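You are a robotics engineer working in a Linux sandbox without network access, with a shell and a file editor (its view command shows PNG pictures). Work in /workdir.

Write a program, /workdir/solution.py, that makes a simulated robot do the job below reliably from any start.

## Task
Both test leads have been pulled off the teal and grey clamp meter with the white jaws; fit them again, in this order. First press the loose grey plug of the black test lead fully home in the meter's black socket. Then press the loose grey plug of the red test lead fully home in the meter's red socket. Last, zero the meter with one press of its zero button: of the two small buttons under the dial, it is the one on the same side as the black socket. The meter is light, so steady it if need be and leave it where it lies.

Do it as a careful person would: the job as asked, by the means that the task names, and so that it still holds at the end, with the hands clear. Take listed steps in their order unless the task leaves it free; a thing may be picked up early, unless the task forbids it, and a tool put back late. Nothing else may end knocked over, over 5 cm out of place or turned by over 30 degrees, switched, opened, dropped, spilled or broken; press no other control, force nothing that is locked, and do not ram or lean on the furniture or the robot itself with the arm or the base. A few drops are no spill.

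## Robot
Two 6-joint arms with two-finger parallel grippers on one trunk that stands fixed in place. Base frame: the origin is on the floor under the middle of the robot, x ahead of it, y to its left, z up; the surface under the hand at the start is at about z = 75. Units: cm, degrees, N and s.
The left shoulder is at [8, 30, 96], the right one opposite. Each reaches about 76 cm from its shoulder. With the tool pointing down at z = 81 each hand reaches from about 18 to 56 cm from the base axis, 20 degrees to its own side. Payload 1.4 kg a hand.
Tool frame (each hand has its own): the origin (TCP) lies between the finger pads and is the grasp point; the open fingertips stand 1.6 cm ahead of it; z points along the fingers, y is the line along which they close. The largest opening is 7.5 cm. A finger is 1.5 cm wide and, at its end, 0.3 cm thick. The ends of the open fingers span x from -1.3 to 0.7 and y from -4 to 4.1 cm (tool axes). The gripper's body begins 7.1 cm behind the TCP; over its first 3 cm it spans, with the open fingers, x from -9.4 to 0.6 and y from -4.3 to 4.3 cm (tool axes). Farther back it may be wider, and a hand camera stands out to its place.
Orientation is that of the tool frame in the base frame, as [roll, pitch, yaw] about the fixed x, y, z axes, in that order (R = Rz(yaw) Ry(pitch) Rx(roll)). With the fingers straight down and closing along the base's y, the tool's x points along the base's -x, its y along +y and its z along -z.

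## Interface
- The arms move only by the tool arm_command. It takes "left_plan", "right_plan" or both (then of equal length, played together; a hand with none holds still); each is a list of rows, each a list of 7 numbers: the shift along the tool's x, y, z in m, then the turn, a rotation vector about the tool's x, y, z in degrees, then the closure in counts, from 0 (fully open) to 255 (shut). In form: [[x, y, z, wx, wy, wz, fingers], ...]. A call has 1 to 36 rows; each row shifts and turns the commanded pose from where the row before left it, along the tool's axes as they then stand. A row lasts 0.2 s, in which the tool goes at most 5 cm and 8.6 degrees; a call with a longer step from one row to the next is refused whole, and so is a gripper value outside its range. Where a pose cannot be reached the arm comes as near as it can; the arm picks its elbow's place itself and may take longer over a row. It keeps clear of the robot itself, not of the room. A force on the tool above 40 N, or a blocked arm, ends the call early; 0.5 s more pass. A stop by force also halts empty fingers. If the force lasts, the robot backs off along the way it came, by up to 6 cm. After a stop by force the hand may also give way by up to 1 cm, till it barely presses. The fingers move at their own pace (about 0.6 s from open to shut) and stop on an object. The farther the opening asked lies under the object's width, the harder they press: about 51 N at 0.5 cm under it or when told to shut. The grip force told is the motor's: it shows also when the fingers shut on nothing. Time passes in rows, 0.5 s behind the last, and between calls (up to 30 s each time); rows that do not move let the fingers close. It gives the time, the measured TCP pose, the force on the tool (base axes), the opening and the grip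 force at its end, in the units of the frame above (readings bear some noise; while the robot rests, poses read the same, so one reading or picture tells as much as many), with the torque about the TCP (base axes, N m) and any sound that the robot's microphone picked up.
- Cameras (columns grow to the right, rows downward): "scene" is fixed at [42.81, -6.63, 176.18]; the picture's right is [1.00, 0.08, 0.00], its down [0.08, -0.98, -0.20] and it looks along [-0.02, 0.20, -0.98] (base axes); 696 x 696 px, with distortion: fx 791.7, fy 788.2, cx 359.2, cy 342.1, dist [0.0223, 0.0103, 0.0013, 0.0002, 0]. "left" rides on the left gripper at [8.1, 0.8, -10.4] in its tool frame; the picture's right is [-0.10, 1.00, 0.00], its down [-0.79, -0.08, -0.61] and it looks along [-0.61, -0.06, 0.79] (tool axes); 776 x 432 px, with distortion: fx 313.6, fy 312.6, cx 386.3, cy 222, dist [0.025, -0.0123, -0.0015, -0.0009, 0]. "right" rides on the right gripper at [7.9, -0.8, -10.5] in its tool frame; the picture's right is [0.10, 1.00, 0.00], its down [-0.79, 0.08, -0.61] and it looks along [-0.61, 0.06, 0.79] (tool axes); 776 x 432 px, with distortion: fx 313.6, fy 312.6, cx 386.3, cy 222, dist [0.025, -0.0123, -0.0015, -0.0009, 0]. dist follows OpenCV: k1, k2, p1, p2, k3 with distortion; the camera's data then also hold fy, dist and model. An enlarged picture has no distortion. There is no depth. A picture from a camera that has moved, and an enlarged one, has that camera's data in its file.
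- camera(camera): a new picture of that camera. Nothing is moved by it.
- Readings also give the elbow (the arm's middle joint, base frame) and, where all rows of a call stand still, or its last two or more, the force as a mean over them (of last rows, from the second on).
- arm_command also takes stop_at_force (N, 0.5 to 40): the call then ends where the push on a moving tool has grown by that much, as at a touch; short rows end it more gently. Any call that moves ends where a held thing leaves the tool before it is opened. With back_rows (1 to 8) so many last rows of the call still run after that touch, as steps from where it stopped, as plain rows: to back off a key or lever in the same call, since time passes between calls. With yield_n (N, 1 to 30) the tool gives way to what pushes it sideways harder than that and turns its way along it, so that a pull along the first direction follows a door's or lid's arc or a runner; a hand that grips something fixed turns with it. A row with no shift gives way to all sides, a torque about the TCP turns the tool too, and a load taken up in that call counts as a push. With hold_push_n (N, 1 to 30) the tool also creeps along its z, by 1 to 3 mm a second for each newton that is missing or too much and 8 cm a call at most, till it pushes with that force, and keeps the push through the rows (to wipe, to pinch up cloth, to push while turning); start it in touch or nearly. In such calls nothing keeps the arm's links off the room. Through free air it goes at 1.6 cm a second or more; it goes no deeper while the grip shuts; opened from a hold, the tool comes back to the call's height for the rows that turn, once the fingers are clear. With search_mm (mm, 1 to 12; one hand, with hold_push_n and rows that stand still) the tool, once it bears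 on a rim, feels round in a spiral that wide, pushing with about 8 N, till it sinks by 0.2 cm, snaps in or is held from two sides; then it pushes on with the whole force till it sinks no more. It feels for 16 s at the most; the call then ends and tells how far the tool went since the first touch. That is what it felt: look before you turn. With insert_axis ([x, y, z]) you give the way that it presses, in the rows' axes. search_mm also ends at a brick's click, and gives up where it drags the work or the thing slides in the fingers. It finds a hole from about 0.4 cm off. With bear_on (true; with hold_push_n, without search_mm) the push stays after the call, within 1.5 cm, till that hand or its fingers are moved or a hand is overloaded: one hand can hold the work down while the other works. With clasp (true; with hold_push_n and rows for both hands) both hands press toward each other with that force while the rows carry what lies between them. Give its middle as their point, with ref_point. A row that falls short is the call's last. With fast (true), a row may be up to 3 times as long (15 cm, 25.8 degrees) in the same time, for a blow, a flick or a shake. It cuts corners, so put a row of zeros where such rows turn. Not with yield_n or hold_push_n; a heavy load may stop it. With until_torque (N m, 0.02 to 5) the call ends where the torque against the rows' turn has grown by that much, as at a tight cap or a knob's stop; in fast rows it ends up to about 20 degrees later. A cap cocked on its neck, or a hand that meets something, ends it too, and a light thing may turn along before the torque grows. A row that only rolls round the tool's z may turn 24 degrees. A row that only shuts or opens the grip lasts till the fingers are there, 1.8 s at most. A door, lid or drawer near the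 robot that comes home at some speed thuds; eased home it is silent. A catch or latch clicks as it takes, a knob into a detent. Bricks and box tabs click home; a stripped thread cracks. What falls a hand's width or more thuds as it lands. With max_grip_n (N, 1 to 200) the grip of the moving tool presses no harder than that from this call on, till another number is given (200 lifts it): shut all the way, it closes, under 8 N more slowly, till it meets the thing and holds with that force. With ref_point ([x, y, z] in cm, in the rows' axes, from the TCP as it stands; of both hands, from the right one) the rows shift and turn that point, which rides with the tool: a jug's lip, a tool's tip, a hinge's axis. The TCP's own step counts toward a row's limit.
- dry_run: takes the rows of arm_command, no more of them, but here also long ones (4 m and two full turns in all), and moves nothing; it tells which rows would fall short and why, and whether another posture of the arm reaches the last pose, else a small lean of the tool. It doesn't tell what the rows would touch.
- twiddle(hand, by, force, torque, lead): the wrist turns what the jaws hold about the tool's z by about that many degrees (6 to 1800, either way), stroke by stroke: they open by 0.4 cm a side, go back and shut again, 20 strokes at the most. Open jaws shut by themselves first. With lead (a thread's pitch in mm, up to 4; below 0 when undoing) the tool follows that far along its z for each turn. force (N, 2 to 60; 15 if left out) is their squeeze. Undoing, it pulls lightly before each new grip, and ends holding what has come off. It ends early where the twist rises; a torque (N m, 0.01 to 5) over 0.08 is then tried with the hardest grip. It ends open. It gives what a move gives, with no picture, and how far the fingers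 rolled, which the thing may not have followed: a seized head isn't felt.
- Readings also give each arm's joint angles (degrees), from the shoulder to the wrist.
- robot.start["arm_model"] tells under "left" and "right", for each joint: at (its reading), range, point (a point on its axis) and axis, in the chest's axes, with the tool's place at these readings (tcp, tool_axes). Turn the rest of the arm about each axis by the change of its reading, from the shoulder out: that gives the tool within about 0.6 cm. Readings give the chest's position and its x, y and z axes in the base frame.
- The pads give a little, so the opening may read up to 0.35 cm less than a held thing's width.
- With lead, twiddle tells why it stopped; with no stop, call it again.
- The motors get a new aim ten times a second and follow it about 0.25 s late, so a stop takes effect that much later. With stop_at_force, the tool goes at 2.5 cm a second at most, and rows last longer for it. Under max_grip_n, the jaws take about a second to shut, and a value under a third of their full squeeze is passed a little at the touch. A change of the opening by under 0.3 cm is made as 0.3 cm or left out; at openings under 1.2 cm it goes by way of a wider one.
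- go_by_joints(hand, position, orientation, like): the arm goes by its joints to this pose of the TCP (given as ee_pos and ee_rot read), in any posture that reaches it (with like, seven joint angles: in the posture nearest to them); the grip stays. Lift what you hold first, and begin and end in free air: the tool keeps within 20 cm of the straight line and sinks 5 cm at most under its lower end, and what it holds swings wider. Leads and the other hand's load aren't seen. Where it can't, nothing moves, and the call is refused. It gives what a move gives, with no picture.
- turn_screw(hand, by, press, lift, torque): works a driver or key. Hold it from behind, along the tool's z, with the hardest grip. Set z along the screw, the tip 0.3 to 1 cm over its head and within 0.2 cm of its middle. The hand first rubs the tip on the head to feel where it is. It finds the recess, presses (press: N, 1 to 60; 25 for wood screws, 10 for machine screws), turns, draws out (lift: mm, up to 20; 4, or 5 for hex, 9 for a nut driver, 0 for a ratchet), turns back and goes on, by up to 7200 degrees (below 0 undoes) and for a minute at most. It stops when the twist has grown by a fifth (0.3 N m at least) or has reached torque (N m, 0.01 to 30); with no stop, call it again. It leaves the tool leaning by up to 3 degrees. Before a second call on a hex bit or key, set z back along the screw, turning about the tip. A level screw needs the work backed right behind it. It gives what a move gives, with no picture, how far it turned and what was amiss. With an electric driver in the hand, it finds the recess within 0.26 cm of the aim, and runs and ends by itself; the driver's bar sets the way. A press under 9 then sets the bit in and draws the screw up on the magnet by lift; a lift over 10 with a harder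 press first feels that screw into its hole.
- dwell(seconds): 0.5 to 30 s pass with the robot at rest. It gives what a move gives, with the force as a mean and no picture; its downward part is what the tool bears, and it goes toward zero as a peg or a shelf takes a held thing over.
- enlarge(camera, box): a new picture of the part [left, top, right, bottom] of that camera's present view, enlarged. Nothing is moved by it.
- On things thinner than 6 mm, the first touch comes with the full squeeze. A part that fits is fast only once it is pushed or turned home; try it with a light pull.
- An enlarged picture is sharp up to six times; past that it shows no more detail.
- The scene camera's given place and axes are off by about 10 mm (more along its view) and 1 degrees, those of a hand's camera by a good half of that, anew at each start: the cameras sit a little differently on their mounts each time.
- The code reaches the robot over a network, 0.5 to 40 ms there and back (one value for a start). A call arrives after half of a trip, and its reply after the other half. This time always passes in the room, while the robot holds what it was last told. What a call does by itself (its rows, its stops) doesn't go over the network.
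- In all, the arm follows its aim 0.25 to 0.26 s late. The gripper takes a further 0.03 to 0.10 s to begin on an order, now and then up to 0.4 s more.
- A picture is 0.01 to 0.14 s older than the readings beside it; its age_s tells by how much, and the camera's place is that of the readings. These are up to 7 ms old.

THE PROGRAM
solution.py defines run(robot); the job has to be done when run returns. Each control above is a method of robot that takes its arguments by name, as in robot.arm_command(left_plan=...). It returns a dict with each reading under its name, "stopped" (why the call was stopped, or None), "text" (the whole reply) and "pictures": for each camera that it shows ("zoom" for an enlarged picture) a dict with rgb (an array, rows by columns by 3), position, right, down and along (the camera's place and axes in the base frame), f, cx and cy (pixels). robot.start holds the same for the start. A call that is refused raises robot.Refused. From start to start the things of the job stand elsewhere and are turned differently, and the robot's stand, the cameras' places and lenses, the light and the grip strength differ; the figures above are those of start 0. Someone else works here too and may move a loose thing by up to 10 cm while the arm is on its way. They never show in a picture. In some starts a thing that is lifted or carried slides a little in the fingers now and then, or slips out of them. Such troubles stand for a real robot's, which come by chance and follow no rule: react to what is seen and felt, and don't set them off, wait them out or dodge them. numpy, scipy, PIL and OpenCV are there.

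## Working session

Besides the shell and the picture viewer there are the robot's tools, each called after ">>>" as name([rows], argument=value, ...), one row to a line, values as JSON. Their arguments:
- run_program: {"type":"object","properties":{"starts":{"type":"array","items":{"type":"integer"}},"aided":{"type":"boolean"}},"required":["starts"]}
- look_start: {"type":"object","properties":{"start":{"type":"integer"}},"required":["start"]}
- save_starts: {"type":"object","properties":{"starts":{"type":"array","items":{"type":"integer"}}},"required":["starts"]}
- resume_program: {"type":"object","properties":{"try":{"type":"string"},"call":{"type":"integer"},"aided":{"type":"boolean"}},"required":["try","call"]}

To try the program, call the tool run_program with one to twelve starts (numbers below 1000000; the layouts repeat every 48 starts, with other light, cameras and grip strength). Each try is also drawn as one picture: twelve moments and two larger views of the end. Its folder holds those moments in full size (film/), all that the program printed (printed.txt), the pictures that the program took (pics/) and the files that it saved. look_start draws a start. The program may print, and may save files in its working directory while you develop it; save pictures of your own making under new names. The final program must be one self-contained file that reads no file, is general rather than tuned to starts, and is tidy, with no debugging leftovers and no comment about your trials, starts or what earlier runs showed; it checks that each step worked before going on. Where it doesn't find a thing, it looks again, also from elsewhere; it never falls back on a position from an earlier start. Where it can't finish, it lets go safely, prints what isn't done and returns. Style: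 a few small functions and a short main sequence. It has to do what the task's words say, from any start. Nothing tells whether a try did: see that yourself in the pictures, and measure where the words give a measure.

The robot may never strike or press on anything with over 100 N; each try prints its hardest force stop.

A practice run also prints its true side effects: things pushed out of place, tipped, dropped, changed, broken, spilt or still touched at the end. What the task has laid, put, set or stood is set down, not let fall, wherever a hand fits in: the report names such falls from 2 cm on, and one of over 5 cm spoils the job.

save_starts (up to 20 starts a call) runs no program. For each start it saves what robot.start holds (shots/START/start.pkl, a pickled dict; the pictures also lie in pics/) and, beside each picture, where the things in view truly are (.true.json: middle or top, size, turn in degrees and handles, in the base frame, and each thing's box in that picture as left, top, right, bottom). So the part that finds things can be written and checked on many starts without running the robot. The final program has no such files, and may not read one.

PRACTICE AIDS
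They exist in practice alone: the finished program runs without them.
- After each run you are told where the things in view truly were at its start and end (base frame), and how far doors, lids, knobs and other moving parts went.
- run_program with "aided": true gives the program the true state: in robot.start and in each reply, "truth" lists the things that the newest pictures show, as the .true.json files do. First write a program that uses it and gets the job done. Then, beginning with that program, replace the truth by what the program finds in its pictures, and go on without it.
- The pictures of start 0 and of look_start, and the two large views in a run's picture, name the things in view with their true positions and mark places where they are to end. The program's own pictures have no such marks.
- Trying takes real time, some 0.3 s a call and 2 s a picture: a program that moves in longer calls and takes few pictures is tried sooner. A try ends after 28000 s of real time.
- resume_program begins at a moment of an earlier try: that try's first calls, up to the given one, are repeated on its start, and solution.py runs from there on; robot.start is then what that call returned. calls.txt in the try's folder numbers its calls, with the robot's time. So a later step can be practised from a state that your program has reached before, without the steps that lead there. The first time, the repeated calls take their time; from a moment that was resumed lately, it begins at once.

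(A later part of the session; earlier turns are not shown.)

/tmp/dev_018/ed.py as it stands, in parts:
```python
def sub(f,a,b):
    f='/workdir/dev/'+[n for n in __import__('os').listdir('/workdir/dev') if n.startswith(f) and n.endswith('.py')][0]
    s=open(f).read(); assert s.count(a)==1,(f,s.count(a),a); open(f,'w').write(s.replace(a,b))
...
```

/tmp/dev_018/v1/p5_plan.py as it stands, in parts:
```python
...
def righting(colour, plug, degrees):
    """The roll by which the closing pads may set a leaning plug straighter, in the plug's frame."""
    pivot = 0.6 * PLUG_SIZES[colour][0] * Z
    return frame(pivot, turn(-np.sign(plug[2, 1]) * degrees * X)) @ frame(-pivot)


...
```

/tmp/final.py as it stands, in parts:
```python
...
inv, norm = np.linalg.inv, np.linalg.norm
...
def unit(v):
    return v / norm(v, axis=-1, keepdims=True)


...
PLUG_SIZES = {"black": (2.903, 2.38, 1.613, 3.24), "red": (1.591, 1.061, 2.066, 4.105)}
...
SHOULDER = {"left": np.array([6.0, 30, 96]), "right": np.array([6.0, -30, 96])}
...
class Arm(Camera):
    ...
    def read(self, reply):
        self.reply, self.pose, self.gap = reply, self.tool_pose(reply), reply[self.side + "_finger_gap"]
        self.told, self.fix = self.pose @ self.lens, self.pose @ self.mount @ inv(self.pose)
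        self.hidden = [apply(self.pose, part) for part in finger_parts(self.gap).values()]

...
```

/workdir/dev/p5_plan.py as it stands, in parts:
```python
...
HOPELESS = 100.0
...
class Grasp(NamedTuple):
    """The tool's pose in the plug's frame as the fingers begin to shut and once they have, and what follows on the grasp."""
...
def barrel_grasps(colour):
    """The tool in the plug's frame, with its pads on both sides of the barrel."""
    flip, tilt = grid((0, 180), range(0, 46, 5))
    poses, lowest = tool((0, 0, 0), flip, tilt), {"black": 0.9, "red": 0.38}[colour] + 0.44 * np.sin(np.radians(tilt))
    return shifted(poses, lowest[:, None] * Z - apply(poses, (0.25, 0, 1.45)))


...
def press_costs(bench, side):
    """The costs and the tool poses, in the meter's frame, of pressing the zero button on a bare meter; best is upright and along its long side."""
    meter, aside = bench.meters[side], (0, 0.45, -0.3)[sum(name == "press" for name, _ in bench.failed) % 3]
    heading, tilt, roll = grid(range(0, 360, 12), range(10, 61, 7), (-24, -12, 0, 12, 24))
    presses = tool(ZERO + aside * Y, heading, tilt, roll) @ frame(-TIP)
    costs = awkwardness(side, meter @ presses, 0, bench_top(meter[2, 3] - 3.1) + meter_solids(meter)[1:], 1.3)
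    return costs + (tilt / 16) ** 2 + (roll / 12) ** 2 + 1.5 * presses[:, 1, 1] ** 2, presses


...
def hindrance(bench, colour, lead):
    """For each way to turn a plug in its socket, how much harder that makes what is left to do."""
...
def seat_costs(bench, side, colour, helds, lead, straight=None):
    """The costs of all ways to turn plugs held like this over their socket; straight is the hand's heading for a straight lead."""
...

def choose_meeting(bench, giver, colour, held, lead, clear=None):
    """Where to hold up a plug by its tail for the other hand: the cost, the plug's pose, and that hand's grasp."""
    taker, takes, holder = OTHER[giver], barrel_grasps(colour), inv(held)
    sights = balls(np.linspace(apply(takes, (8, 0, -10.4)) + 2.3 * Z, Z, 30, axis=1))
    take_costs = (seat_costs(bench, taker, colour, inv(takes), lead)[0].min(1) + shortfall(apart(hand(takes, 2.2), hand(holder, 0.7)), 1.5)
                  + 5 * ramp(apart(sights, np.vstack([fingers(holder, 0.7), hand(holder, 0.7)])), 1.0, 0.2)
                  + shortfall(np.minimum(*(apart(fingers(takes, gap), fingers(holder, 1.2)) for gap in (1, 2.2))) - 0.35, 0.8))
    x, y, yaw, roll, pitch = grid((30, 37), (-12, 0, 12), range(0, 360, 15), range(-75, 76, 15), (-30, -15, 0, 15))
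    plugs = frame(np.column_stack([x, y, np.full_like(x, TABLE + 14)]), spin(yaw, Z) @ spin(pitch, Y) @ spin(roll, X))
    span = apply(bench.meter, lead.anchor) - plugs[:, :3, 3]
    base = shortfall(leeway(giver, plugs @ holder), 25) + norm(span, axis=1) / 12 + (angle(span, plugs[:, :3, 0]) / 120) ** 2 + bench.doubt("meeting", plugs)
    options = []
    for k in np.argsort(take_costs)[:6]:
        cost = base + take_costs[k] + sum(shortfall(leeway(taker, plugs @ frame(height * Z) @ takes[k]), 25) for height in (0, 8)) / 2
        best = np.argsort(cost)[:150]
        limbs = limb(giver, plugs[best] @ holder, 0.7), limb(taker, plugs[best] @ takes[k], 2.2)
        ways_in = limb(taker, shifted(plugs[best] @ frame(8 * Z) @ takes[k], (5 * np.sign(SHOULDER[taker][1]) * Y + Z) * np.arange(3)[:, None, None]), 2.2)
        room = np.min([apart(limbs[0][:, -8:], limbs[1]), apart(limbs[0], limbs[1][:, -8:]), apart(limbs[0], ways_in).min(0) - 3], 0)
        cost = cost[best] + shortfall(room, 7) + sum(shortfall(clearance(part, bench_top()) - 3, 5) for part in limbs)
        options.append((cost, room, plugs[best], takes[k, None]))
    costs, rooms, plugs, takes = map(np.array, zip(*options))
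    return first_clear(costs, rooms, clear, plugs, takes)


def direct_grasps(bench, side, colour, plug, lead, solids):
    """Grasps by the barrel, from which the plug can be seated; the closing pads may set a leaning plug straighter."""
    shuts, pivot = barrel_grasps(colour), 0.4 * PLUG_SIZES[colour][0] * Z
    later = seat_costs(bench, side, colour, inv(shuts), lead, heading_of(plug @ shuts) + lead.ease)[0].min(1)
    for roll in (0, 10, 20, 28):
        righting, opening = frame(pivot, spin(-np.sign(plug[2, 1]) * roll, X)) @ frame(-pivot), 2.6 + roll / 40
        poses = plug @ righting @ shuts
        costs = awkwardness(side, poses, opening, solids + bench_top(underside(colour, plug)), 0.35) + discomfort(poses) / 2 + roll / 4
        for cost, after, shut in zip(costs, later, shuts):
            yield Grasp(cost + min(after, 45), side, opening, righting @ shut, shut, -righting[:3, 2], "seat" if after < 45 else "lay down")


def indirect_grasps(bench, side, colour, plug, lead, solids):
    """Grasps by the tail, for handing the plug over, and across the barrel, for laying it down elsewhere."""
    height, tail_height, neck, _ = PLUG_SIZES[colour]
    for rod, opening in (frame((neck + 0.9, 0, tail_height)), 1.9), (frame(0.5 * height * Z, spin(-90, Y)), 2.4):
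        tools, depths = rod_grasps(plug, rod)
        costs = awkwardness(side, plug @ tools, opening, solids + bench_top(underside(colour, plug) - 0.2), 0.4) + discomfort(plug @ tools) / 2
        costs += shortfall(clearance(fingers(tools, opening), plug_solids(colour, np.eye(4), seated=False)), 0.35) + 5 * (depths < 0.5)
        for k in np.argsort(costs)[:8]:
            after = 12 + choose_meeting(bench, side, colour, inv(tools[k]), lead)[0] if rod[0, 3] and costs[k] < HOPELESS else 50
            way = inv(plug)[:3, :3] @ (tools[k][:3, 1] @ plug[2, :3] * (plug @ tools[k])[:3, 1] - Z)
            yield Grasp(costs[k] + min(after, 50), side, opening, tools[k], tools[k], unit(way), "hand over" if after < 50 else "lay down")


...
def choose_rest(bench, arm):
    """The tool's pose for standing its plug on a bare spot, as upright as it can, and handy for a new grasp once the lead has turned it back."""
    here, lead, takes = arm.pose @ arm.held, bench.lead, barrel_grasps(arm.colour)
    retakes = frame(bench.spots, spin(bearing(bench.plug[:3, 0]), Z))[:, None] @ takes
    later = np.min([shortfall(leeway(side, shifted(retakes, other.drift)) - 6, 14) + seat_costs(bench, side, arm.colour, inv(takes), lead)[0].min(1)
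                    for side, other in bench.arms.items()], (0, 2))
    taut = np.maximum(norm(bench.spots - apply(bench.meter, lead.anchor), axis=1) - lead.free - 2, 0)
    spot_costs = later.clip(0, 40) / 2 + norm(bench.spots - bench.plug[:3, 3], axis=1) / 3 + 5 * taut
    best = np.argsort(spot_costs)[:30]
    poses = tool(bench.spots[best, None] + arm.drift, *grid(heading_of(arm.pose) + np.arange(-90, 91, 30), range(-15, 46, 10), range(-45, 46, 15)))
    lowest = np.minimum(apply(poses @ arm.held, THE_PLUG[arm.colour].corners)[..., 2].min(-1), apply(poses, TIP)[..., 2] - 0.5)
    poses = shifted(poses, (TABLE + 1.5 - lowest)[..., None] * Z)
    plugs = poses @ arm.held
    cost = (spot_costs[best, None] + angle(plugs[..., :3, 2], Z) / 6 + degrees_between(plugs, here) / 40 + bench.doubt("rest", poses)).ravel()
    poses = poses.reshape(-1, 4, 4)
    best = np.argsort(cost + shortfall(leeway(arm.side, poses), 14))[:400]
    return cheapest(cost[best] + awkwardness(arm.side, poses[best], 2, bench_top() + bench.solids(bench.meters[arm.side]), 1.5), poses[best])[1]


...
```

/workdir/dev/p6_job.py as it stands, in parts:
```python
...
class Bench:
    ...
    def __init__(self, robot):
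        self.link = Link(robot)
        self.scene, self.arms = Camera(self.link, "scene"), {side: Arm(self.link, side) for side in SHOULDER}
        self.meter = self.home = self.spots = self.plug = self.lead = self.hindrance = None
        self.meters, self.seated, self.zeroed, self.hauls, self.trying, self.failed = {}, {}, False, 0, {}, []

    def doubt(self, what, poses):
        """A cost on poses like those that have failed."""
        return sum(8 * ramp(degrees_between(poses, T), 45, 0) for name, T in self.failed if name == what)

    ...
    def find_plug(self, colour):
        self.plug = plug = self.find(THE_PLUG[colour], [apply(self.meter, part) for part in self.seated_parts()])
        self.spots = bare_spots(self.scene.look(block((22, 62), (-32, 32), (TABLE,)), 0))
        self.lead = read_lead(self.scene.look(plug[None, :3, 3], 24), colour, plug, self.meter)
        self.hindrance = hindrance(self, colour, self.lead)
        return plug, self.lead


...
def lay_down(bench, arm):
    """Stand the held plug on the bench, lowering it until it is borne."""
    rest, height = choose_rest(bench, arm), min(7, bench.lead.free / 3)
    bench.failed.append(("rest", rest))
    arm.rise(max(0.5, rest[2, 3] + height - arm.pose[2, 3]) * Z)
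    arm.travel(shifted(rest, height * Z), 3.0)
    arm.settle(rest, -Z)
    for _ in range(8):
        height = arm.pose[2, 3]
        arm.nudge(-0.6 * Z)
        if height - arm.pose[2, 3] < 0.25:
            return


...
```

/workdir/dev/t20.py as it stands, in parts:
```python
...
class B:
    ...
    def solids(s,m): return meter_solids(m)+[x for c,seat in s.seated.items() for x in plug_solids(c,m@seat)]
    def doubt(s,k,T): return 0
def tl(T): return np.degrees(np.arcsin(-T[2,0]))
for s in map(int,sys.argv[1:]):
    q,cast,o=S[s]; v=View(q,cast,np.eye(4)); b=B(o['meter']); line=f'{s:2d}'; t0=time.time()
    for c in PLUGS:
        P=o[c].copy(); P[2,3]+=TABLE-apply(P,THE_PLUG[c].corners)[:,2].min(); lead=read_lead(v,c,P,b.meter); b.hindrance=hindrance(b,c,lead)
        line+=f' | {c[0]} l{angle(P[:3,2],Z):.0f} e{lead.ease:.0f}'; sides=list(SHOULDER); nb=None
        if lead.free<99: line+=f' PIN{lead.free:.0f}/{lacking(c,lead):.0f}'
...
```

```bash
cd /workdir; cat dev/hook.py; cat dev/build.sh dev/lim.sh
```

```text
# ================= development hook
import pickle as _pickle, time as _time, traceback as _tb
np.set_printoptions(precision=2, suppress=True, linewidth=200)
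_LOG=[]; _TXT=[]; _S={'t':0,'n':0,'view':None}; _LIMIT=globals().get('_LIMIT',620)
class _Late(Exception): pass
def _say(*a): _TXT.append(f"{_S['n']:3d} {_S['t']:5.1f} "+' '.join(str(x) for x in a))
def print(*a): _say('PRINT',*a)
def _pp(T): return f"{T[:3,3]} z{T[:3,2]} h{bearing(T[:3,0]):.0f}"
def _tl(T): return f"h{heading_of(T):.0f} t{np.degrees(np.arcsin(-T[2,0])):.0f} r{np.degrees(np.arcsin(T[2,1])):.0f}"
class _Robot:
    def __init__(s,r): s.r=r; s.start=r.start; s.Refused=r.Refused
    def __getattr__(s,name):
        def call(**k):
            if _S['t']>_LIMIT: raise _Late()
            rep=getattr(s.r,name)(**k); _S['n']+=1; _S['t']=rep.get('time_s',_S['t']); _S['reply']=rep
            if rep.get('stopped'): _say('STOPPED',rep['stopped'])
            if rep.get('heard'): _say('HEARD',rep['heard'])
            if name=='arm_command':
                odd=[l for l in rep['text'].split('\n') if l.strip() and 'joints allow' not in l and 'stops so far' not in l and not l.startswith(('left_','right_','time_s','chest','heard','It is shown','pictures'))]
                if odd: _say('  text',' / '.join(odd)[:260])
            return rep
        return call
def _wrap(owner,name,after,before=None):
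    f=owner[name] if isinstance(owner,dict) else getattr(owner,name)
    def g(*a,**k):
        if before: before(*a,**k)
        r=f(*a,**k)
        if after: after(r,*a,**k)
        return r
    if isinstance(owner,dict): owner[name]=g
    else: setattr(owner,name,g)
def _look(v,cam,*a):
    p=dict(_S['reply']['pictures']['zoom']); p['rgb']=cv2.imencode('.jpg',p['rgb'],[1,93])[1]
    v.log=dict(tag='view',riders=v.riders,n=_S['n'],cam=cam.name,pic=p,cast=cam.cast,fix=cam.fix,hidden=v.hidden,pose=getattr(cam,'pose',None),gap=getattr(cam,'gap',None),fits=[]); _LOG.append(v.log)
def _kind(model):
    return 'meter' if model is meter_model else next((c for c in PLUGS if any(cell.cell_contents is PLUGS[c] for cell in model.__closure__)),'finger')
def _best(r,view,model,guesses,*a,**k):
    view.log['hidden']=view.hidden; view.log['fits'].append((_kind(model),r[0],float(r[1]),float(r[2]),guesses[0]))
    _say(' fit',view.log['cam'],_kind(model),_pp(r[0]),f'{r[1]:.2f} {r[2]:.0f} moved',r[0][:3,3]-guesses[0][:3,3],f'{degrees_between(r[0],guesses[0]):.0f}')
def _play(r,arm,poses,**k):
    _say('  move',arm.side[0],len(poses),arm.pose[:3,3],_tl(arm.pose),'lag',arm.aim[:3,3]-arm.pose[:3,3],'F',np.array(arm.reply[arm.side+'_force']),'gap',arm.gap,f'lee{leeway(arm.side,arm.aim):.0f}')
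    _LOG.append(dict(tag='move',n=_S['n'],side=arm.side,aim=arm.aim,pose=arm.pose))
_G=globals()
_wrap(Camera,'look',_look); _wrap(_G,'best_fit',_best); _wrap(Arm,'play',_play)
_wrap(Arm,'calibrate',lambda r,arm:_say('MOUNT',arm.side,arm.mount[:3,3]))
_wrap(Arm,'press',lambda r,arm,p,f:_say('PRESS',f))
_wrap(Arm,'tap',None,lambda *a:_say('TAP'))
_wrap(Target,'follow',lambda r,t:t.arm.colour and t.thing is THE_METER and _say('  base',(inv(t.pose)@t.arm.pose@t.arm.held)[:3,3]-SOCKETS[t.arm.colour]))
_wrap(Arm,'nudge',None,lambda arm,shift,*a:_say(' nudge',shift))
_wrap(Arm,'settle',None,lambda arm,goal,way:_say(' settle',apply(goal,TIP)-apply(arm.pose,TIP),f'{degrees_between(goal,arm.pose):.1f}'))
_wrap(Bench,'rehearse',lambda r,*a:_say('REHEARSE',r,_S['reply']['text'][:170]))
_wrap(Bench,'survey',lambda r,b:_say('SURVEY',_pp(b.meter),list(b.seated),b.zeroed))
_wrap(Bench,'find_plug',lambda r,b,c:_say('PLUG',c,_pp(r[0]),'anchor',r[1].anchor[:2],f'free {r[1].free:.0f} ease {r[1].ease:.0f} lacks {lacking(c,r[1]):.0f} spots {len(b.spots)}'+' CROSSED'*bool(r[1].crossed)))
_wrap(_G,'reach_for',lambda r,*a:_say('GRASP',r[1].side,r[1].sequel,_pp(r[0].pose),f'cost {r[1].cost:.1f} flip {int(r[1].tool[0,0]>0)}',_tl(r[0].pose@r[1].tool),f'right {degrees_between(r[1].tool,r[1].shut):.0f}'))
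_wrap(_G,'take',lambda r,t,*a:_say('TAKEN',t.arm.gap))
_wrap(_G,'carry',lambda r,*a:_say('CARRY yaw',round(bearing(r[1][:3,0])),f'sl{angle(r[1][:3,2],Z):.0f}',_tl(r[0].arm.pose)))
def _ins(r,bench,meter,seat): _say('INSERT',r)
_wrap(_G,'insert',_ins)
for _n in ('draw_lead','hand_over','lay_down','zero_meter','put_back'): _wrap(_G,_n,lambda r,*a,_n=_n:_say('DONE',_n),lambda *a,_n=_n:_say('BEGIN',_n))
_run=run
def run(robot):
    try: _run(_Robot(robot)); _say('END')
    except _Late: _say('LATE')
    except Exception: _say('CRASH',_tb.format_exc())
    finally:
        _pickle.dump(_LOG,open('log.pkl','wb')); open('log.txt','w').write('\n'.join(_TXT)+'\n')
cd /workdir; cat dev/p[1-6]_*.py > /tmp/final.py; if [ "$1" = final ]; then cp /tmp/final.py solution.py; else cat /tmp/final.py dev/hook.py $1 > solution.py; fi; python3 -c "exec(open('solution.py').read())" && wc -l solution.py
# build with a sim-time limit
cd /workdir; sh dev/build.sh >/dev/null; sed -i "s/globals().get('_LIMIT',[0-9]*)/$1/" solution.py; grep -c "_LIMIT=$1" solution.py
```

View /workdir/runs/030_start42/film.png

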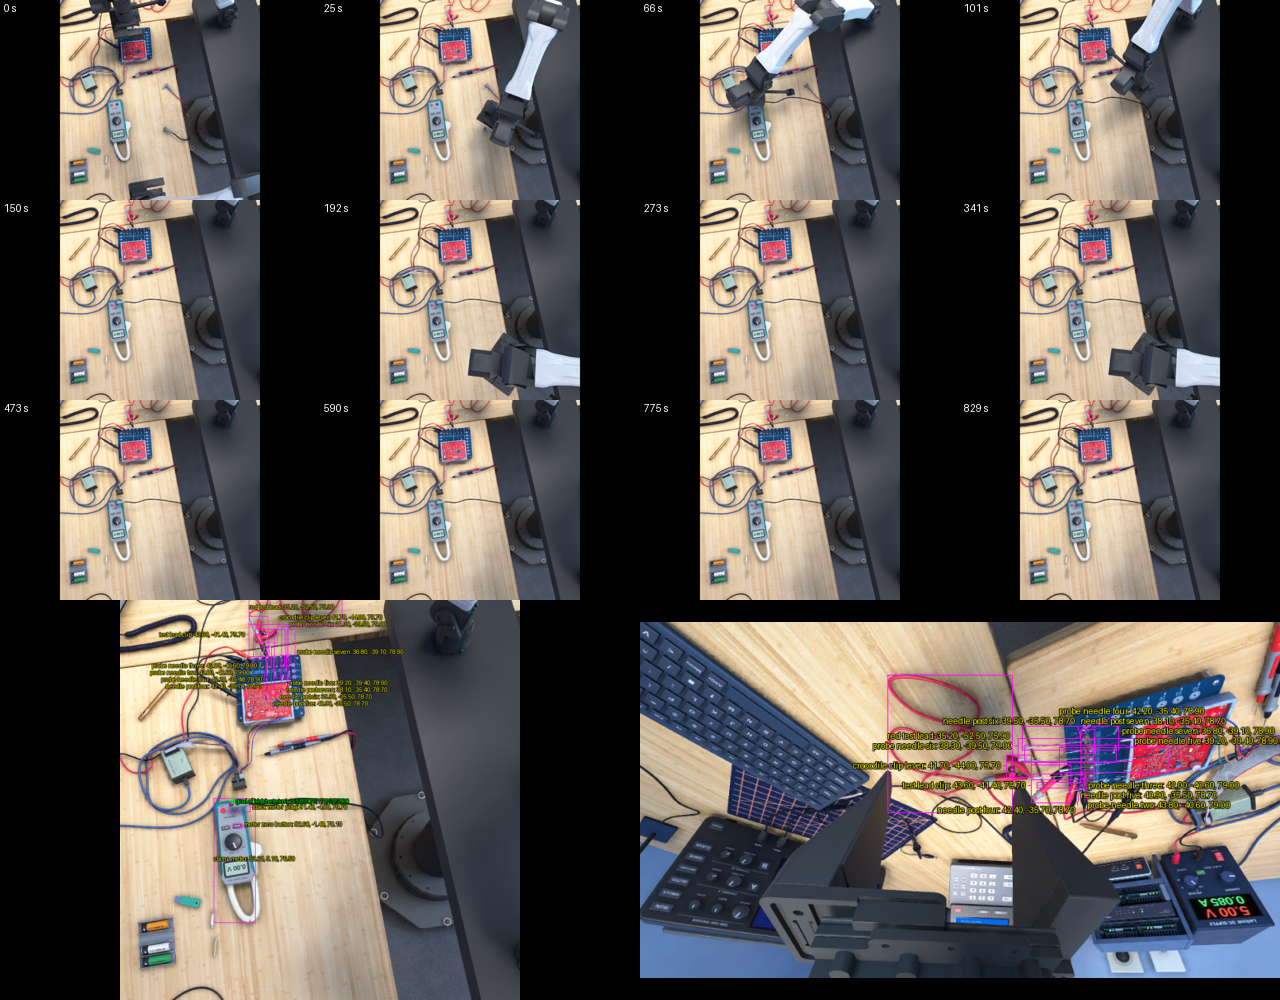

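```bash
cd /workdir; cat runs/030_start42/printed.txt | tail -20; sed -n '/ 75 .*GRASP/,/ 93 /p' runs/030_start42/log.txt | cut -c1-220
```

```text
 75 100.5 GRASP right hand over [ 32.89 -10.8   75.82] z[-0.89 -0.42  0.18] h116 cost 32.8 flip 0 h116 t7 r0 right 0
 75 100.5  settle [-0.63  0.31 -3.71] 2.7
 76 111.8   move r 8 [30.77 -8.15 79.37] h116 t8 r-0 lag [-0.08 -0.09 -0.44] F [ 0.4 -0.7  1.3] gap 1.96 lee15
 77 111.8  fit right red [ 32.91 -10.79  75.73] z[-0.89 -0.42  0.15] h116 0.97 122 moved [ 0.01  0.01 -0.09] 2
 77 111.8  nudge [-0.18 -0.4  -0.37]
 78 113.1   move r 3 [30.58 -8.52 78.99] h116 t7 r-0 lag [-0.08 -0.1  -0.44] F [ 1.5 -0.3  1. ] gap 1.96 lee15
 79 113.1  fit right red [ 33.03 -10.92  75.8 ] z[-0.9  -0.43  0.08] h116 0.80 104 moved [ 0.12 -0.13  0.07] 5
 79 113.1  settle [ 0.05 -0.26  0.1 ] 6.3
 80 115.6   move r 9 [30.53 -8.9  79.06] h116 t9 r-6 lag [-0.08 -0.11 -0.4 ] F [0.9 0.8 1.3] gap 1.96 lee13
 81 115.6  fit right red [ 32.92 -10.74  75.54] z[-0.89 -0.43  0.15] h116 0.88 139 moved [-0.11  0.18 -0.27] 4
 81 115.6  nudge [-0.03  0.27 -0.21]
 82 116.7   move r 2 [30.38 -8.84 78.73] h116 t9 r-6 lag [ 0.03  0.1  -0.28] F [1.9 1.  0.4] gap 1.96 lee13
 83 116.7  fit right red [ 33.   -10.69  75.52] z[-0.89 -0.43  0.14] h116 0.86 140 moved [ 0.08  0.05 -0.02] 1
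 83 116.7  nudge [0.18 0.25 0.02]
 84 117.8   move r 2 [30.65 -8.47 78.75] h116 t10 r-7 lag [-0.08 -0.03 -0.29] F [ 0.2 -0.7  0.3] gap 1.96 lee13
 85 117.8  fit right red [ 32.92 -10.7   75.48] z[-0.89 -0.43  0.14] h116 0.96 127 moved [-0.08 -0.   -0.04] 0
 85 117.8  nudge [-0.11 -0.03 -2.45]
 86 120.5   move r 10 [30.61 -8.4  76.7 ] h116 t10 r-7 lag [-0.22 -0.2  -0.7 ] F [-0.3 -0.5  5. ] gap 1.96 lee13
 87 121.8   move r 3 [30.55 -8.41 76.62] h116 t10 r-7 lag [-0.16 -0.19 -0.62] F [-0.6 -0.9  3.6] gap 0.55 lee13
 87 121.8 TAKEN 0.55
 88 123.0   move r 3 [29.54 -7.87 78.95] h116 t9 r-6 lag [0.33 0.35 0.37] F [-1.6 -3.4 -2.3] gap 0.55 lee11
 89 123.0  fit right red [ 31.83 -10.18  77.79] z[-0.89 -0.44  0.11] h116 0.79 76 moved [-0.1  -0.04  0.04] 2
 90 124.4   move r 4 [28.98 -6.34 83.3 ] h116 t9 r-6 lag [0.16 0.34 0.5 ] F [ 0.6  0.1 -2.4] gap 0.72 lee12
 90 124.4 BEGIN hand_over
 91 124.4 REHEARSE True every row is in reach
 92 125.8 STOPPED stopped in row 1 (right hand): the held thing left the tool; the commanded pose is now the measured one
 92 125.8 HEARD thud
 92 125.8   text stopped in row 1 (right hand): the held thing left the tool; the commanded pose is now the measured one
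 92 125.8 PRINT Starting this step again: the right arm has stopped in row 1 (right hand): the held thing left the tool; the commanded pose is now the measured one.
 93 126.9   move l 3 [25.   44.94 93.82] h35 t15 r-0 lag [0.   0.06 0.18] F [ 0.5  0.3 -0.3] gap 7.5 lee15
```

```bash
cd /workdir; awk '$1>=75 && $1<=92' runs/030_start36/log.txt | cut -c1-200; cat dev/ed.py; cat dev/dbg.py
```

```text
 75  81.7 PLUG red [34.55 -8.58 75.05] z[-0.06  0.14  0.99] h145 anchor [ 0.33 23.58] free inf ease 34 lacks -inf spots 152
 76  94.0   move r 14 [34.14 -6.41 83.01] h-35 t42 r-5 lag [ 0.02  0.23 -0.1 ] F [-1.9 -4.4  0.1] gap 2.64 lee9
 77  94.0  fit right red [ 33.18 -11.09  75.62] z[0.03 0.23 0.97] h146 0.92 129 moved [-1.37 -2.52  0.57] 8
 77  94.0 GRASP right seat [ 33.18 -11.09  75.62] z[0.03 0.23 0.97] h146 cost 17.1 flip 1 h-34 t31 r-2 right 10
 77  94.0  settle [-1.71 -3.76 -3.25] 11.2
 78  98.8   move r 10 [ 32.89 -10.13  80.11] h-34 t32 r-2 lag [-0.21 -0.06 -0.36] F [-0.1 -0.2  1.2] gap 2.94 lee6
 79  98.8  fit right red [ 33.13 -10.66  75.72] z[-0.28 -0.    0.96] h145 0.33 47 moved [-0.05  0.43  0.1 ] 23
 79  98.8  fit right red [ 32.79 -10.9   75.78] z[-0.03  0.24  0.97] h145 0.27 37 moved [-0.39  0.2   0.16] 4
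 80  98.8  fit right red [ 33.07 -11.01  74.75] z[0.04 0.23 0.97] h147 0.92 129 moved [-0.11  0.09 -0.87] 1
 80  98.8  nudge [-0.36 -0.17 -1.16]
 81 101.3   move r 4 [ 32.61 -10.12  78.96] h-34 t32 r-2 lag [-0.29 -0.27 -0.37] F [-0.2  0.5  1.7] gap 2.94 lee5
 82 101.3  fit right red [ 33.05 -10.81  74.79] z[0.03 0.24 0.97] h147 0.93 119 moved [-0.02  0.2   0.04] 1
 82 101.3  nudge [ 0.04 -0.2  -2.25]
 83 103.8   move r 9 [ 32.63 -10.48  76.66] h-34 t32 r-2 lag [-0.32 -0.16 -0.34] F [1.5 2.5 0.2] gap 2.94 lee5
 84 105.3   move r 3 [ 32.58 -10.48  76.61] h-34 t32 r-2 lag [-0.27 -0.16 -0.29] F [ 0.3 -0.5  1.2] gap 0.98 lee5
 84 105.3 TAKEN 0.98
 85 106.5   move r 3 [ 33.41 -10.24  78.97] h-34 t31 r-3 lag [0.3  0.26 0.55] F [-2.5 -3.1 -1.9] gap 0.98 lee9
 86 106.5  fit right red [ 33.74 -10.68  77.12] z[-0.08  0.11  0.99] h141 0.88 68 moved [-0.05 -0.07  0.  ] 5
 87 107.9   move r 4 [32.21 -9.38 83.46] h-34 t31 r-3 lag [0.1  0.33 0.54] F [ 1.3 -1.4 -2.7] gap 0.98 lee8
 88 107.9  fit right red [32.53 -9.81 81.57] z[-0.07  0.12  0.99] h142 0.92 70 moved [ 0.    0.02 -0.04] 0
 89 113.6   move r 25 [52.19 -8.7  85.64] h95 t23 r-1 lag [ 0.39  0.01 -0.3 ] F [-4.3 -1.1  0. ] gap 0.98 lee8
 90 113.6  fit right meter [51.45 -5.7  77.63] z[0.1  0.05 0.99] h91 0.78 187 moved [ 0.06  1.16 -1.04] 7
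 91 113.6  fit right red [52.25 -8.37 83.73] z[-0.01  0.02  1.  ] h-91 0.78 60 moved [-0.01  0.09  0.04] 1
 91 113.6 PRINT Starting this step again: the socket is out of reach with this grasp.
 91 113.6 BEGIN lay_down
 92 116.8   move r 1 [52.1  -8.74 85.67] h95 t23 r-1 lag [0.31 0.05 0.17] F [-5.  -1.3 -2.3] gap 0.98 lee8
def sub(f,a,b):
    f='/workdir/dev/'+[n for n in __import__('os').listdir('/workdir/dev') if n.startswith(f) and n.endswith('.py')][0]
    s=open(f).read(); assert s.count(a)==1,(f,s.count(a),a); open(f,'w').write(s.replace(a,b))
def cut(f,a,b,new=''):
    f='/workdir/dev/'+[n for n in __import__('os').listdir('/workdir/dev') if n.startswith(f) and n.endswith('.py')][0]
    s=open(f).read(); i=s.index(a); j=s.index(b,i) if b else len(s); open(f,'w').write(s[:i]+new+s[j:]); return s[i:j]
import pickle,json,time,sys,glob
for n in ('p1_geom','p2_shapes','p3_vision','p4_arm','p5_plan','sheet'): exec(open(f'/workdir/dev/{n}.py').read())
np.set_printoptions(precision=2, suppress=True, linewidth=170)
def load(p):
    j=json.load(open(p+'.json')); j={k:(np.array(v) if isinstance(v,list) else v) for k,v in j.items()}; j['rgb']=cv2.imread(p+'.png')[...,::-1].copy(); return j
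def undist(p):
    K=np.array([[p['f'],0,p['cx']],[0,p['fy'],p['cy']],[0,0,1]]); K2=K.copy(); K2[1,1]=p['f']
    q=dict(p); q['rgb']=cv2.undistort(p['rgb'],K,np.array(p['dist']),None,K2); return q
def pose_of(r,hand): return frame(r[hand+'_ee_pos'],Rotation.from_euler('xyz',r[hand+'_ee_rot'],degrees=True).as_matrix())
def draw(view,pose,model,im=None,reach=3):
    if im is None: im=np.ascontiguousarray(np.clip(view.rgb[...,::-1]*165,0,255).astype(np.uint8))
    f=match(view,pose,model,reach)
    if f is None: return im
    P,N,E,W=f; uv=view.project(apply(pose,P)); m=abs(((uv-E)*N).sum(1))
    for p,w,e in zip(uv,W,m): cv2.circle(im,(int(p[0]*16),int(p[1]*16)),18,(0,255,0) if w>.5 and e<1.3 else (0,0,255),-1,cv2.LINE_AA,4)
    return im

def bundle(items,params,free,make,model_of,install,reaches=(5,4,3,2.5,2.5),dof=6,prior=None,sig=None):
    """items: [view,pose,key]; make(params,key)->parts; install(params) sets globals"""
    from scipy.sparse import lil_matrix
    p0=dict(params)
    for reach in reaches:
        install(params); D=[]
        for v,pose,key in items:
            TRACE.clear(); f=match(v,pose,model_of(key),reach); D.append((f,list(TRACE)))
        def res(x,raw=False):
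            p=dict(params); p.update(zip(free,x[:len(free)])); out=[]; cache={}
            for i,((v,pose,key),(f,tr)) in enumerate(zip(items,D)):
                if key not in cache: cache[key]=make(p,key)
                parts=cache[key]; s=np.zeros(6); s[:dof]=x[len(free)+dof*i:len(free)+dof*i+dof]
                P=np.vstack([parts[n][a]*(1-w)+parts[n][b]*w for n,a,b,w in tr])
                m=((v.project(apply(pose@frame(s[:3],turn(s[3:]*10)),P))-f[2])*f[1]).sum(1)
                out.append(m[f[3]>.5] if raw else np.sqrt(f[3]*np.log1p((m/max(reach/4,.5))**2))*np.sign(m))
            if not raw: out.append([(p[k]-p0[k])/(sig or {}).get(k,0.3) for k in free])
            return np.concatenate(out)
        x0=np.r_[[params[k] for k in free],np.zeros(dof*len(items))]
        r=least_squares(res,x0,method='lm',max_nfev=15*len(x0))
        x=r.x; e=res(x,True); params.update(zip(free,map(float,x[:len(free)])))
        for i,it in enumerate(items):
            s=np.zeros(6); s[:dof]=x[len(free)+dof*i:len(free)+dof*i+dof]; it[1]=it[1]@frame(s[:3],turn(s[3:]*10))
    install(params)
    sd=np.sqrt(np.diag(np.linalg.pinv(r.jac.T@r.jac)))[:len(free)]
    print('median miss',np.median(abs(e)),{k:(round(params[k],3),round(float(s),3)) for k,s in zip(free,sd)})
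    return params
```

```bash
cd /workdir; sh dev/build.sh >/dev/null; (python3 dev/t20.py $(seq 0 23) > /tmp/old_a.txt 2>&1 &  python3 dev/t20.py $(seq 24 47) > /tmp/old_b.txt 2>&1; wait); cat /tmp/old_a.txt /tmp/old_b.txt | cut -c1-220
```

```text
 0 | b l0 e32 8 r seat t40 r0 seat 7 y78 t38 L1 | r l0 e-1 11 l seat t30 r0 seat 11 y180 t27 L0 | z 7 l t13 4s
 1 | b l80 e-6 24 r hand t39 r0 M7 f0 seat 5 y156 t38 L0 | r l40 e-13 39 r hand t20 r0 M27 f0 seat 13 y174 t47 L0 | z 1 l t8 16s
 2 | b l0 e162 PIN3/14 7 r seat t30 r0 PULL 6 x-0 turn36 [-16.   0.  11.] seat 6 y102 t29 L0 | r l0 e-5 6 l seat t-0 r0 seat 6 y-114 t2 L0 | z 2 l t9 9s
 3 | b l0 e-105 3 l seat t25 r0 seat 2 y156 t22 L0 | r l20 e-90 PIN14/0 38 r seat t25 r10 PULL 5 x1 turn69 [-7.  1.  4.] seat 27 y-6 t22 L12 | z 5 r t22 19s
 4 | b l0 e6 2 l seat t15 r0 seat 2 y168 t14 L0 | r l20 e168 22 r seat t-0 r20 seat 13 y-66 t0 L4 | z 2 l t11 11s
 5 | b l0 e-23 9 l seat t45 r0 seat 7 y132 t46 L0 | r l0 e45 15 r seat t40 r0 seat 9 y-174 t38 L0 | z 11 l t54 4s
 6 | b l20 e-179 PIN21/-6 6 r seat t33 r0 seat 5 y-174 t34 L1 | r l20 e-26 14 l seat t15 r20 seat 8 y-84 t14 L0 | z 1 l t10 4s
 7 | b l0 e-31 8 l seat t20 r0 seat 7 y174 t30 L1 | r l60 e96 26 l hand t20 r0 M13 f0 seat 10 y174 t35 L0 | z 2 l t5 12s
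 8 | b l0 e-73 9 r seat t20 r0 seat 9 y132 t19 L0 | r l0 e-68 3 r seat t30 r0 seat 3 y-90 t31 L0 | z 2 r t10 5s
 9 | b l0 e36 6 r seat t40 r0 seat 5 y168 t38 L0 | r l0 e-27 10 r seat t35 r0 seat 9 y-174 t32 L0 | z 14 l t52 4s
10 | b l0 e26 45 l lay  t10 r0 seat 127 y84 t10 L0 | r l0 e98 23 l seat t45 r0 seat 21 y-48 t46 L7 | z 9 l t40 15s
11 | b l0 e36 19 r seat t45 r0 seat 8 y72 t41 L3 | r l0 e75 6 r seat t40 r0 seat 5 y-114 t36 L0 | z 9 r t27 7s
12 | b l60 e40 51 l lay  t-10 r0 seat 20 y30 t-4 L13 | r l0 e10 9 r seat t30 r0 seat 9 y180 t29 L0 | z 4 l t10 10s
13 | b l20 e107 PIN11/5 6 l seat t-0 r0 PULL 6 x-1 turn40 [-9.  3.  3.] seat 6 y138 t1 L0 | r l0 e-129 9 l seat t20 r0 seat 8 y-90 t21 L0 | z 1 l t18 12s
14 | b l0 e102 5 r seat t15 r0 seat 5 y180 t15 L1 | r l20 e-34 21 r seat t-0 r20 seat 8 y-114 t-1 L0 | z 1 r t9 12s
15 | b l0 e-69 8 r seat t40 r0 seat 7 y-174 t39 L1 | r l0 e84 28 r seat t45 r0 seat 26 y60 t41 L8 | z 15 r t48 10s
16 | b l40 e69 19 l seat t-0 r28 seat 8 y84 t-1 L0 | r l0 e30 12 l seat t30 r0 seat 7 y-90 t31 L0 | z 1 l t11 10s
17 | b l0 e-128 21 r seat t-0 r0 seat 18 y162 t2 L0 | r l0 e-175 PIN5/9 9 r seat t-0 r0 PULL 9 x1 turn74 [-11.  -4.  10.] seat 9 y-60 t-2 L5 | z 2 r t18 18s
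18 | b l40 e17 16 l seat t0 r20 seat 2 y96 t-0 L0 | r l0 e58 18 l seat t35 r0 seat 16 y-84 t35 L6 | z 1 l t10 11s
19 | b l40 e-63 14 r seat t24 r28 seat 2 y174 t23 L1 | r l40 e152 21 l seat t24 r28 seat 7 y-174 t23 L0 | z 3 l t18 10s
20 | b l0 e94 13 r seat t45 r0 seat 11 y78 t45 L1 | r l0 e-43 28 r seat t45 r0 seat 26 y0 t43 L11 | z 13 r t31 10s
21 | b l20 e137 0 l seat t19 r0 seat 0 y102 t18 L0 | r l0 e-62 11 l seat t25 r0 seat 11 y-90 t23 L0 | z 1 l t15 4s
22 | b l20 e32 5 l seat t-0 r0 seat 1 y126 t0 L0 | r l20 e0 PIN16/1 7 r seat t15 r20 PULL 2 x4 turn15 [ 2. -9.  5.] seat 1 y-90 t16 L0 | z 1 l t12 9s
23 | b l0 e16 0 l seat t15 r0 seat 0 y90 t15 L0 | r l0 e89 7 l seat t30 r0 seat 6 y-90 t30 L0 | z 1 l t10 5s
24 | b l0 e-147 14 l seat t35 r0 seat 6 y120 t35 L0 | r l0 e-129 16 l seat t40 r0 seat 10 y174 t40 L0 | z 1 l t10 4s
25 | b l60 e-45 18 l hand t-0 r0 M6 f0 seat 4 y84 t28 L0 | r l20 e-81 8 r seat t5 r20 seat 3 y-72 t7 L3 | z 1 r t8 10s
26 | b l0 e36 0 l seat t10 r0 seat 0 y90 t12 L0 | r l0 e-161 10 l seat t15 r0 seat 4 y-90 t17 L0 | z 1 l t12 4s
27 | b l0 e77 PIN10/9 45 r lay  t20 r0 PULL 2 x6 turn18 [ -4. -12.   5.] seat 129 y90 t22 L0 | r l20 e47 15 l seat t-0 r20 seat 10 y126 t-1 L0 | z 1 l t12 15s
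28 | b l20 e98 6 r seat t0 r0 seat 1 y126 t4 L0 | r l20 e-130 PIN14/3 14 r seat t25 r20 PULL 3 x2 turn11 [-4. -5. 10.] seat 9 y174 t23 L0 | z 1 r t13 13s
29 | b l0 e76 10 r seat t40 r0 seat 6 y180 t40 L1 | r l0 e-63 11 r seat t40 r0 seat 10 y-168 t39 L0 | z 16 l t57 4s
30 | b l0 e21 13 l seat t35 r0 seat 12 y48 t33 L8 | r l0 e-96 9 l seat t25 r0 seat 9 y174 t25 L0 | z 2 l t8 4s
31 | b l20 e34 0 l seat t9 r0 seat 0 y84 t11 L0 | r l0 e0 4 l seat t10 r0 seat 4 y-96 t11 L0 | z 1 l t11 4s
32 | b l0 e-0 2 l seat t30 r0 seat 2 y126 t27 L0 | r l20 e-13 13 r seat t0 r20 seat 8 y132 t-3 L0 | z 1 r t7 5s
33 | b l60 e37 24 r hand t-9 r0 M11 f1 seat 3 y84 t15 L0 | r l0 e46 13 r seat t40 r0 seat 11 y174 t40 L0 | z 1 l t17 11s
34 | b l0 e-7 11 l seat t45 r0 seat 10 y162 t47 L0 | r l20 e57 27 l seat t45 r20 seat 20 y174 t47 L0 | z 19 l t56 10s
35 | b l0 e18 0 r seat t20 r0 seat 0 y90 t19 L0 | r l0 e13 2 r seat t5 r0 seat 2 y-78 t6 L1 | z 1 r t9 5s
36 | b l20 e-129 14 l seat t42 r0 seat 13 y174 t47 L1 | r l0 e29 17 r seat t35 r0 seat 14 y180 t33 L0 | z 2 r t18 4s
37 | b l0 e15 3 r seat t-0 r0 seat 1 y108 t-1 L0 | r l20 e-57 10 r seat t-0 r20 seat 5 y-66 t1 L4 | z 1 r t16 5s
38 | b l20 e-66 2 r seat t19 r0 seat 2 y84 t21 L0 | r l80 e45 38 l hand t29 r0 M14 f0 seat 11 y174 t35 L0 | z 1 r t11 12s
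39 | b l0 e-126 46 l lay  t-0 r0 seat 121 y90 t2 L0 | r l0 e-163 32 l seat t25 r0 seat 26 y0 t27 L12 | z 2 l t12 17s
40 | b l20 e130 PIN24/-10 27 l hand t-9 r0 M14 f0 seat 9 y66 t36 L4 | r l20 e70 31 r seat t25 r20 seat 26 y6 t25 L14 | z 8 r t25 16s
41 | b l0 e-62 PIN8/20 13 r seat t35 r0 PULL 20 x7 turn37 [ 19. -23.   7.] seat 12 y60 t36 L5 | r l0 e61 16 l seat t45 r0 seat 15 y-60 t44 L5 | z 4 r t25 12s
42 | b l0 e35 1 r seat t20 r0 seat 0 y90 t20 L0 | r l40 e44 32 r seat t24 r28 seat 13 y174 t25 L0 | z 2 r t10 10s
43 | b l0 e-5 5 l seat t35 r0 seat 4 y120 t37 L0 | r l0 e-165 2 r seat t10 r0 seat 2 y-90 t11 L0 | z 1 r t9 4s
44 | b l0 e-180 PIN14/1 9 r seat t25 r0 PULL 22 x18 turn25 [-3.  3.  3.] seat 2 y108 t24 L0 | r l20 e-38 22 r seat t45 r20 seat 16 y168 t44 L0 | z 4 r t23 17s
45 | b l0 e-145 45 l lay  t-0 r0 seat 126 y138 t5 L0 | r l0 e-64 14 r seat t40 r0 seat 13 y168 t35 L0 | z 3 r t22 9s
46 | b l0 e77 3 l seat t30 r0 seat 2 y90 t30 L0 | r l0 e-68 13 l seat t40 r0 seat 12 y-174 t41 L0 | z 3 l t24 4s
47 | b l0 e-28 4 r seat t30 r0 seat 3 y174 t30 L1 | r l20 e23 37 r seat t20 r20 seat 22 y-168 t19 L0 | z 7 r t12 10s
```

```bash
cd /workdir; cp -r dev /tmp/dev_030b 2>/dev/null; python3 - <<'E'
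exec(open('dev/ed.py').read())
sub('p5_','''            yield Grasp(cost + min(after, 45), side, opening, righting @ shut, shut, -righting[:3, 2], "seat" if after < 45 else "lay down")''',
'''            yield Grasp(cost + min(after, bench.detour), side, opening, righting @ shut, shut, -righting[:3, 2], "seat" if after < bench.detour else "lay down")''')
sub('p5_','''if rod[0, 3] and costs[k] < HOPELESS else 50
''','''if rod[0, 3] and costs[k] < HOPELESS else np.inf
''')
sub('p5_','''            yield Grasp(costs[k] + min(after, 50), side, opening, tools[k], tools[k], unit(way), "hand over" if after < 50 else "lay down")''',
'''            yield Grasp(costs[k] + min(after, detour), side, opening, tools[k], tools[k], unit(way), "hand over" if after < detour else "lay down")''')
sub('p5_','''    height, tail_height, neck, _ = PLUG_SIZES[colour]
    for rod, opening''','''    (height, tail_height, neck, _), detour = PLUG_SIZES[colour], bench.detour + 5
    for rod, opening''')
sub('p5_','''def choose_meeting(''','''def detour_cost(bench, colour, lead):
    """The cost of laying a plug down to seat it from the best of all grasps; it grows each time that this has not been enough."""
    best = min(seat_costs(bench, side, colour, inv(barrel_grasps(colour)), lead)[0].min() for side in SHOULDER)
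    return min(best + 38 + 10 * bench.failures(colour + " rest"), 85)


def choose_meeting(''')
sub('p5_','''(0, 0.45, -0.3)[sum(name == "press" for name, _ in bench.failed) % 3]''','''(0, 0.45, -0.3)[bench.failures("press") % 3]''')
sub('p5_','''bench.doubt("rest", poses)''','''bench.doubt(arm.colour + " rest", poses)''')
sub('p6_','''bench.failed.append(("rest", rest))''','''bench.failed.append((arm.colour + " rest", rest))''')
sub('p6_','''    def doubt(self, what, poses):''','''    def failures(self, what):
        return sum(name == what for name, _ in self.failed)

    def doubt(self, what, poses):''')
sub('p6_','''self.plug = self.lead = self.hindrance = None''','''self.plug = self.lead = self.hindrance = self.detour = None''')
sub('p6_','''        self.hindrance = hindrance(self, colour, self.lead)
''','''        self.hindrance = hindrance(self, colour, self.lead)
        self.detour = detour_cost(self, colour, self.lead)
''')
s=open('dev/t20.py').read()
s=s.replace("    def doubt(s,k,T): return 0\n","    def doubt(s,k,T): return 0\n    def failures(s,k): return 0\n").replace("b.hindrance=hindrance(b,c,lead)\n","b.hindrance=hindrance(b,c,lead); b.detour=detour_cost(b,c,lead)\n").replace("e{lead.ease:.0f}'","e{lead.ease:.0f} D{b.detour:.0f}'")
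open('dev/t20.py','w').write(s)
E
(python3 dev/t20.py 10 39 45 1 3 20 40 > /tmp/a.txt 2>&1 &  python3 dev/t20.py 27 12 47 38 42 34 15 > /tmp/b.txt 2>&1; wait); cat /tmp/a.txt /tmp/b.txt | cut -c1-220
```

```text
10 | b l0 e26 D54 54 l lay  t10 r0 seat 127 y84 t10 L0 | r l0 e98 D56 23 l seat t45 r0 seat 21 y-48 t46 L7 | z 9 l t40 18s
39 | b l0 e-126 D39 40 l lay  t-0 r0 seat 121 y90 t2 L0 | r l0 e-163 D47 32 l seat t25 r0 seat 26 y0 t27 L12 | z 2 l t12 16s
45 | b l0 e-145 D39 39 l lay  t-0 r0 seat 126 y138 t5 L0 | r l0 e-64 D50 14 r seat t40 r0 seat 13 y168 t35 L0 | z 3 r t22 10s
 1 | b l80 e-6 D38 24 r hand t39 r0 M7 f0 seat 5 y156 t38 L0 | r l40 e-13 D46 39 r hand t20 r0 M27 f0 seat 13 y174 t47 L0 | z 1 l t8 18s
 3 | b l0 e-105 D40 3 l seat t25 r0 seat 2 y156 t22 L0 | r l20 e-90 D41 PIN14/0 38 r seat t25 r10 PULL 5 x1 turn69 [-7.  1.  4.] seat 27 y-6 t22 L12 | z 5 r t22 19s
20 | b l0 e94 D47 13 r seat t45 r0 seat 11 y78 t45 L1 | r l0 e-43 D43 28 r seat t45 r0 seat 26 y0 t43 L11 | z 13 r t31 11s
40 | b l20 e130 D39 PIN24/-10 27 l hand t-9 r0 M14 f0 seat 9 y66 t36 L4 | r l20 e70 D46 31 r seat t25 r20 seat 26 y6 t25 L14 | z 8 r t25 16s
27 | b l0 e77 D38 PIN10/9 38 r lay  t20 r0 PULL 2 x6 turn18 [ -4. -12.   5.] seat 129 y90 t22 L0 | r l20 e47 D44 15 l seat t-0 r20 seat 10 y126 t-1 L0 | z 1 l t12 17s
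12 | b l60 e40 D38 44 l lay  t-10 r0 seat 20 y30 t-4 L13 | r l0 e10 D47 9 r seat t30 r0 seat 9 y180 t29 L0 | z 4 l t10 10s
47 | b l0 e-28 D41 4 r seat t30 r0 seat 3 y174 t30 L1 | r l20 e23 D42 37 r seat t20 r20 seat 22 y-168 t19 L0 | z 7 r t12 10s
38 | b l20 e-66 D40 2 r seat t19 r0 seat 2 y84 t21 L0 | r l80 e45 D48 38 l hand t29 r0 M14 f0 seat 11 y174 t35 L0 | z 1 r t11 12s
42 | b l0 e35 D38 1 r seat t20 r0 seat 0 y90 t20 L0 | r l40 e44 D49 32 r seat t24 r28 seat 13 y174 t25 L0 | z 2 r t10 12s
34 | b l0 e-7 D48 11 l seat t45 r0 seat 10 y162 t47 L0 | r l20 e57 D58 27 l seat t45 r20 seat 20 y174 t47 L0 | z 19 l t56 11s
15 | b l0 e-69 D45 8 r seat t40 r0 seat 7 y-174 t39 L1 | r l0 e84 D57 28 r seat t45 r0 seat 26 y60 t41 L8 | z 15 r t48 11s
```

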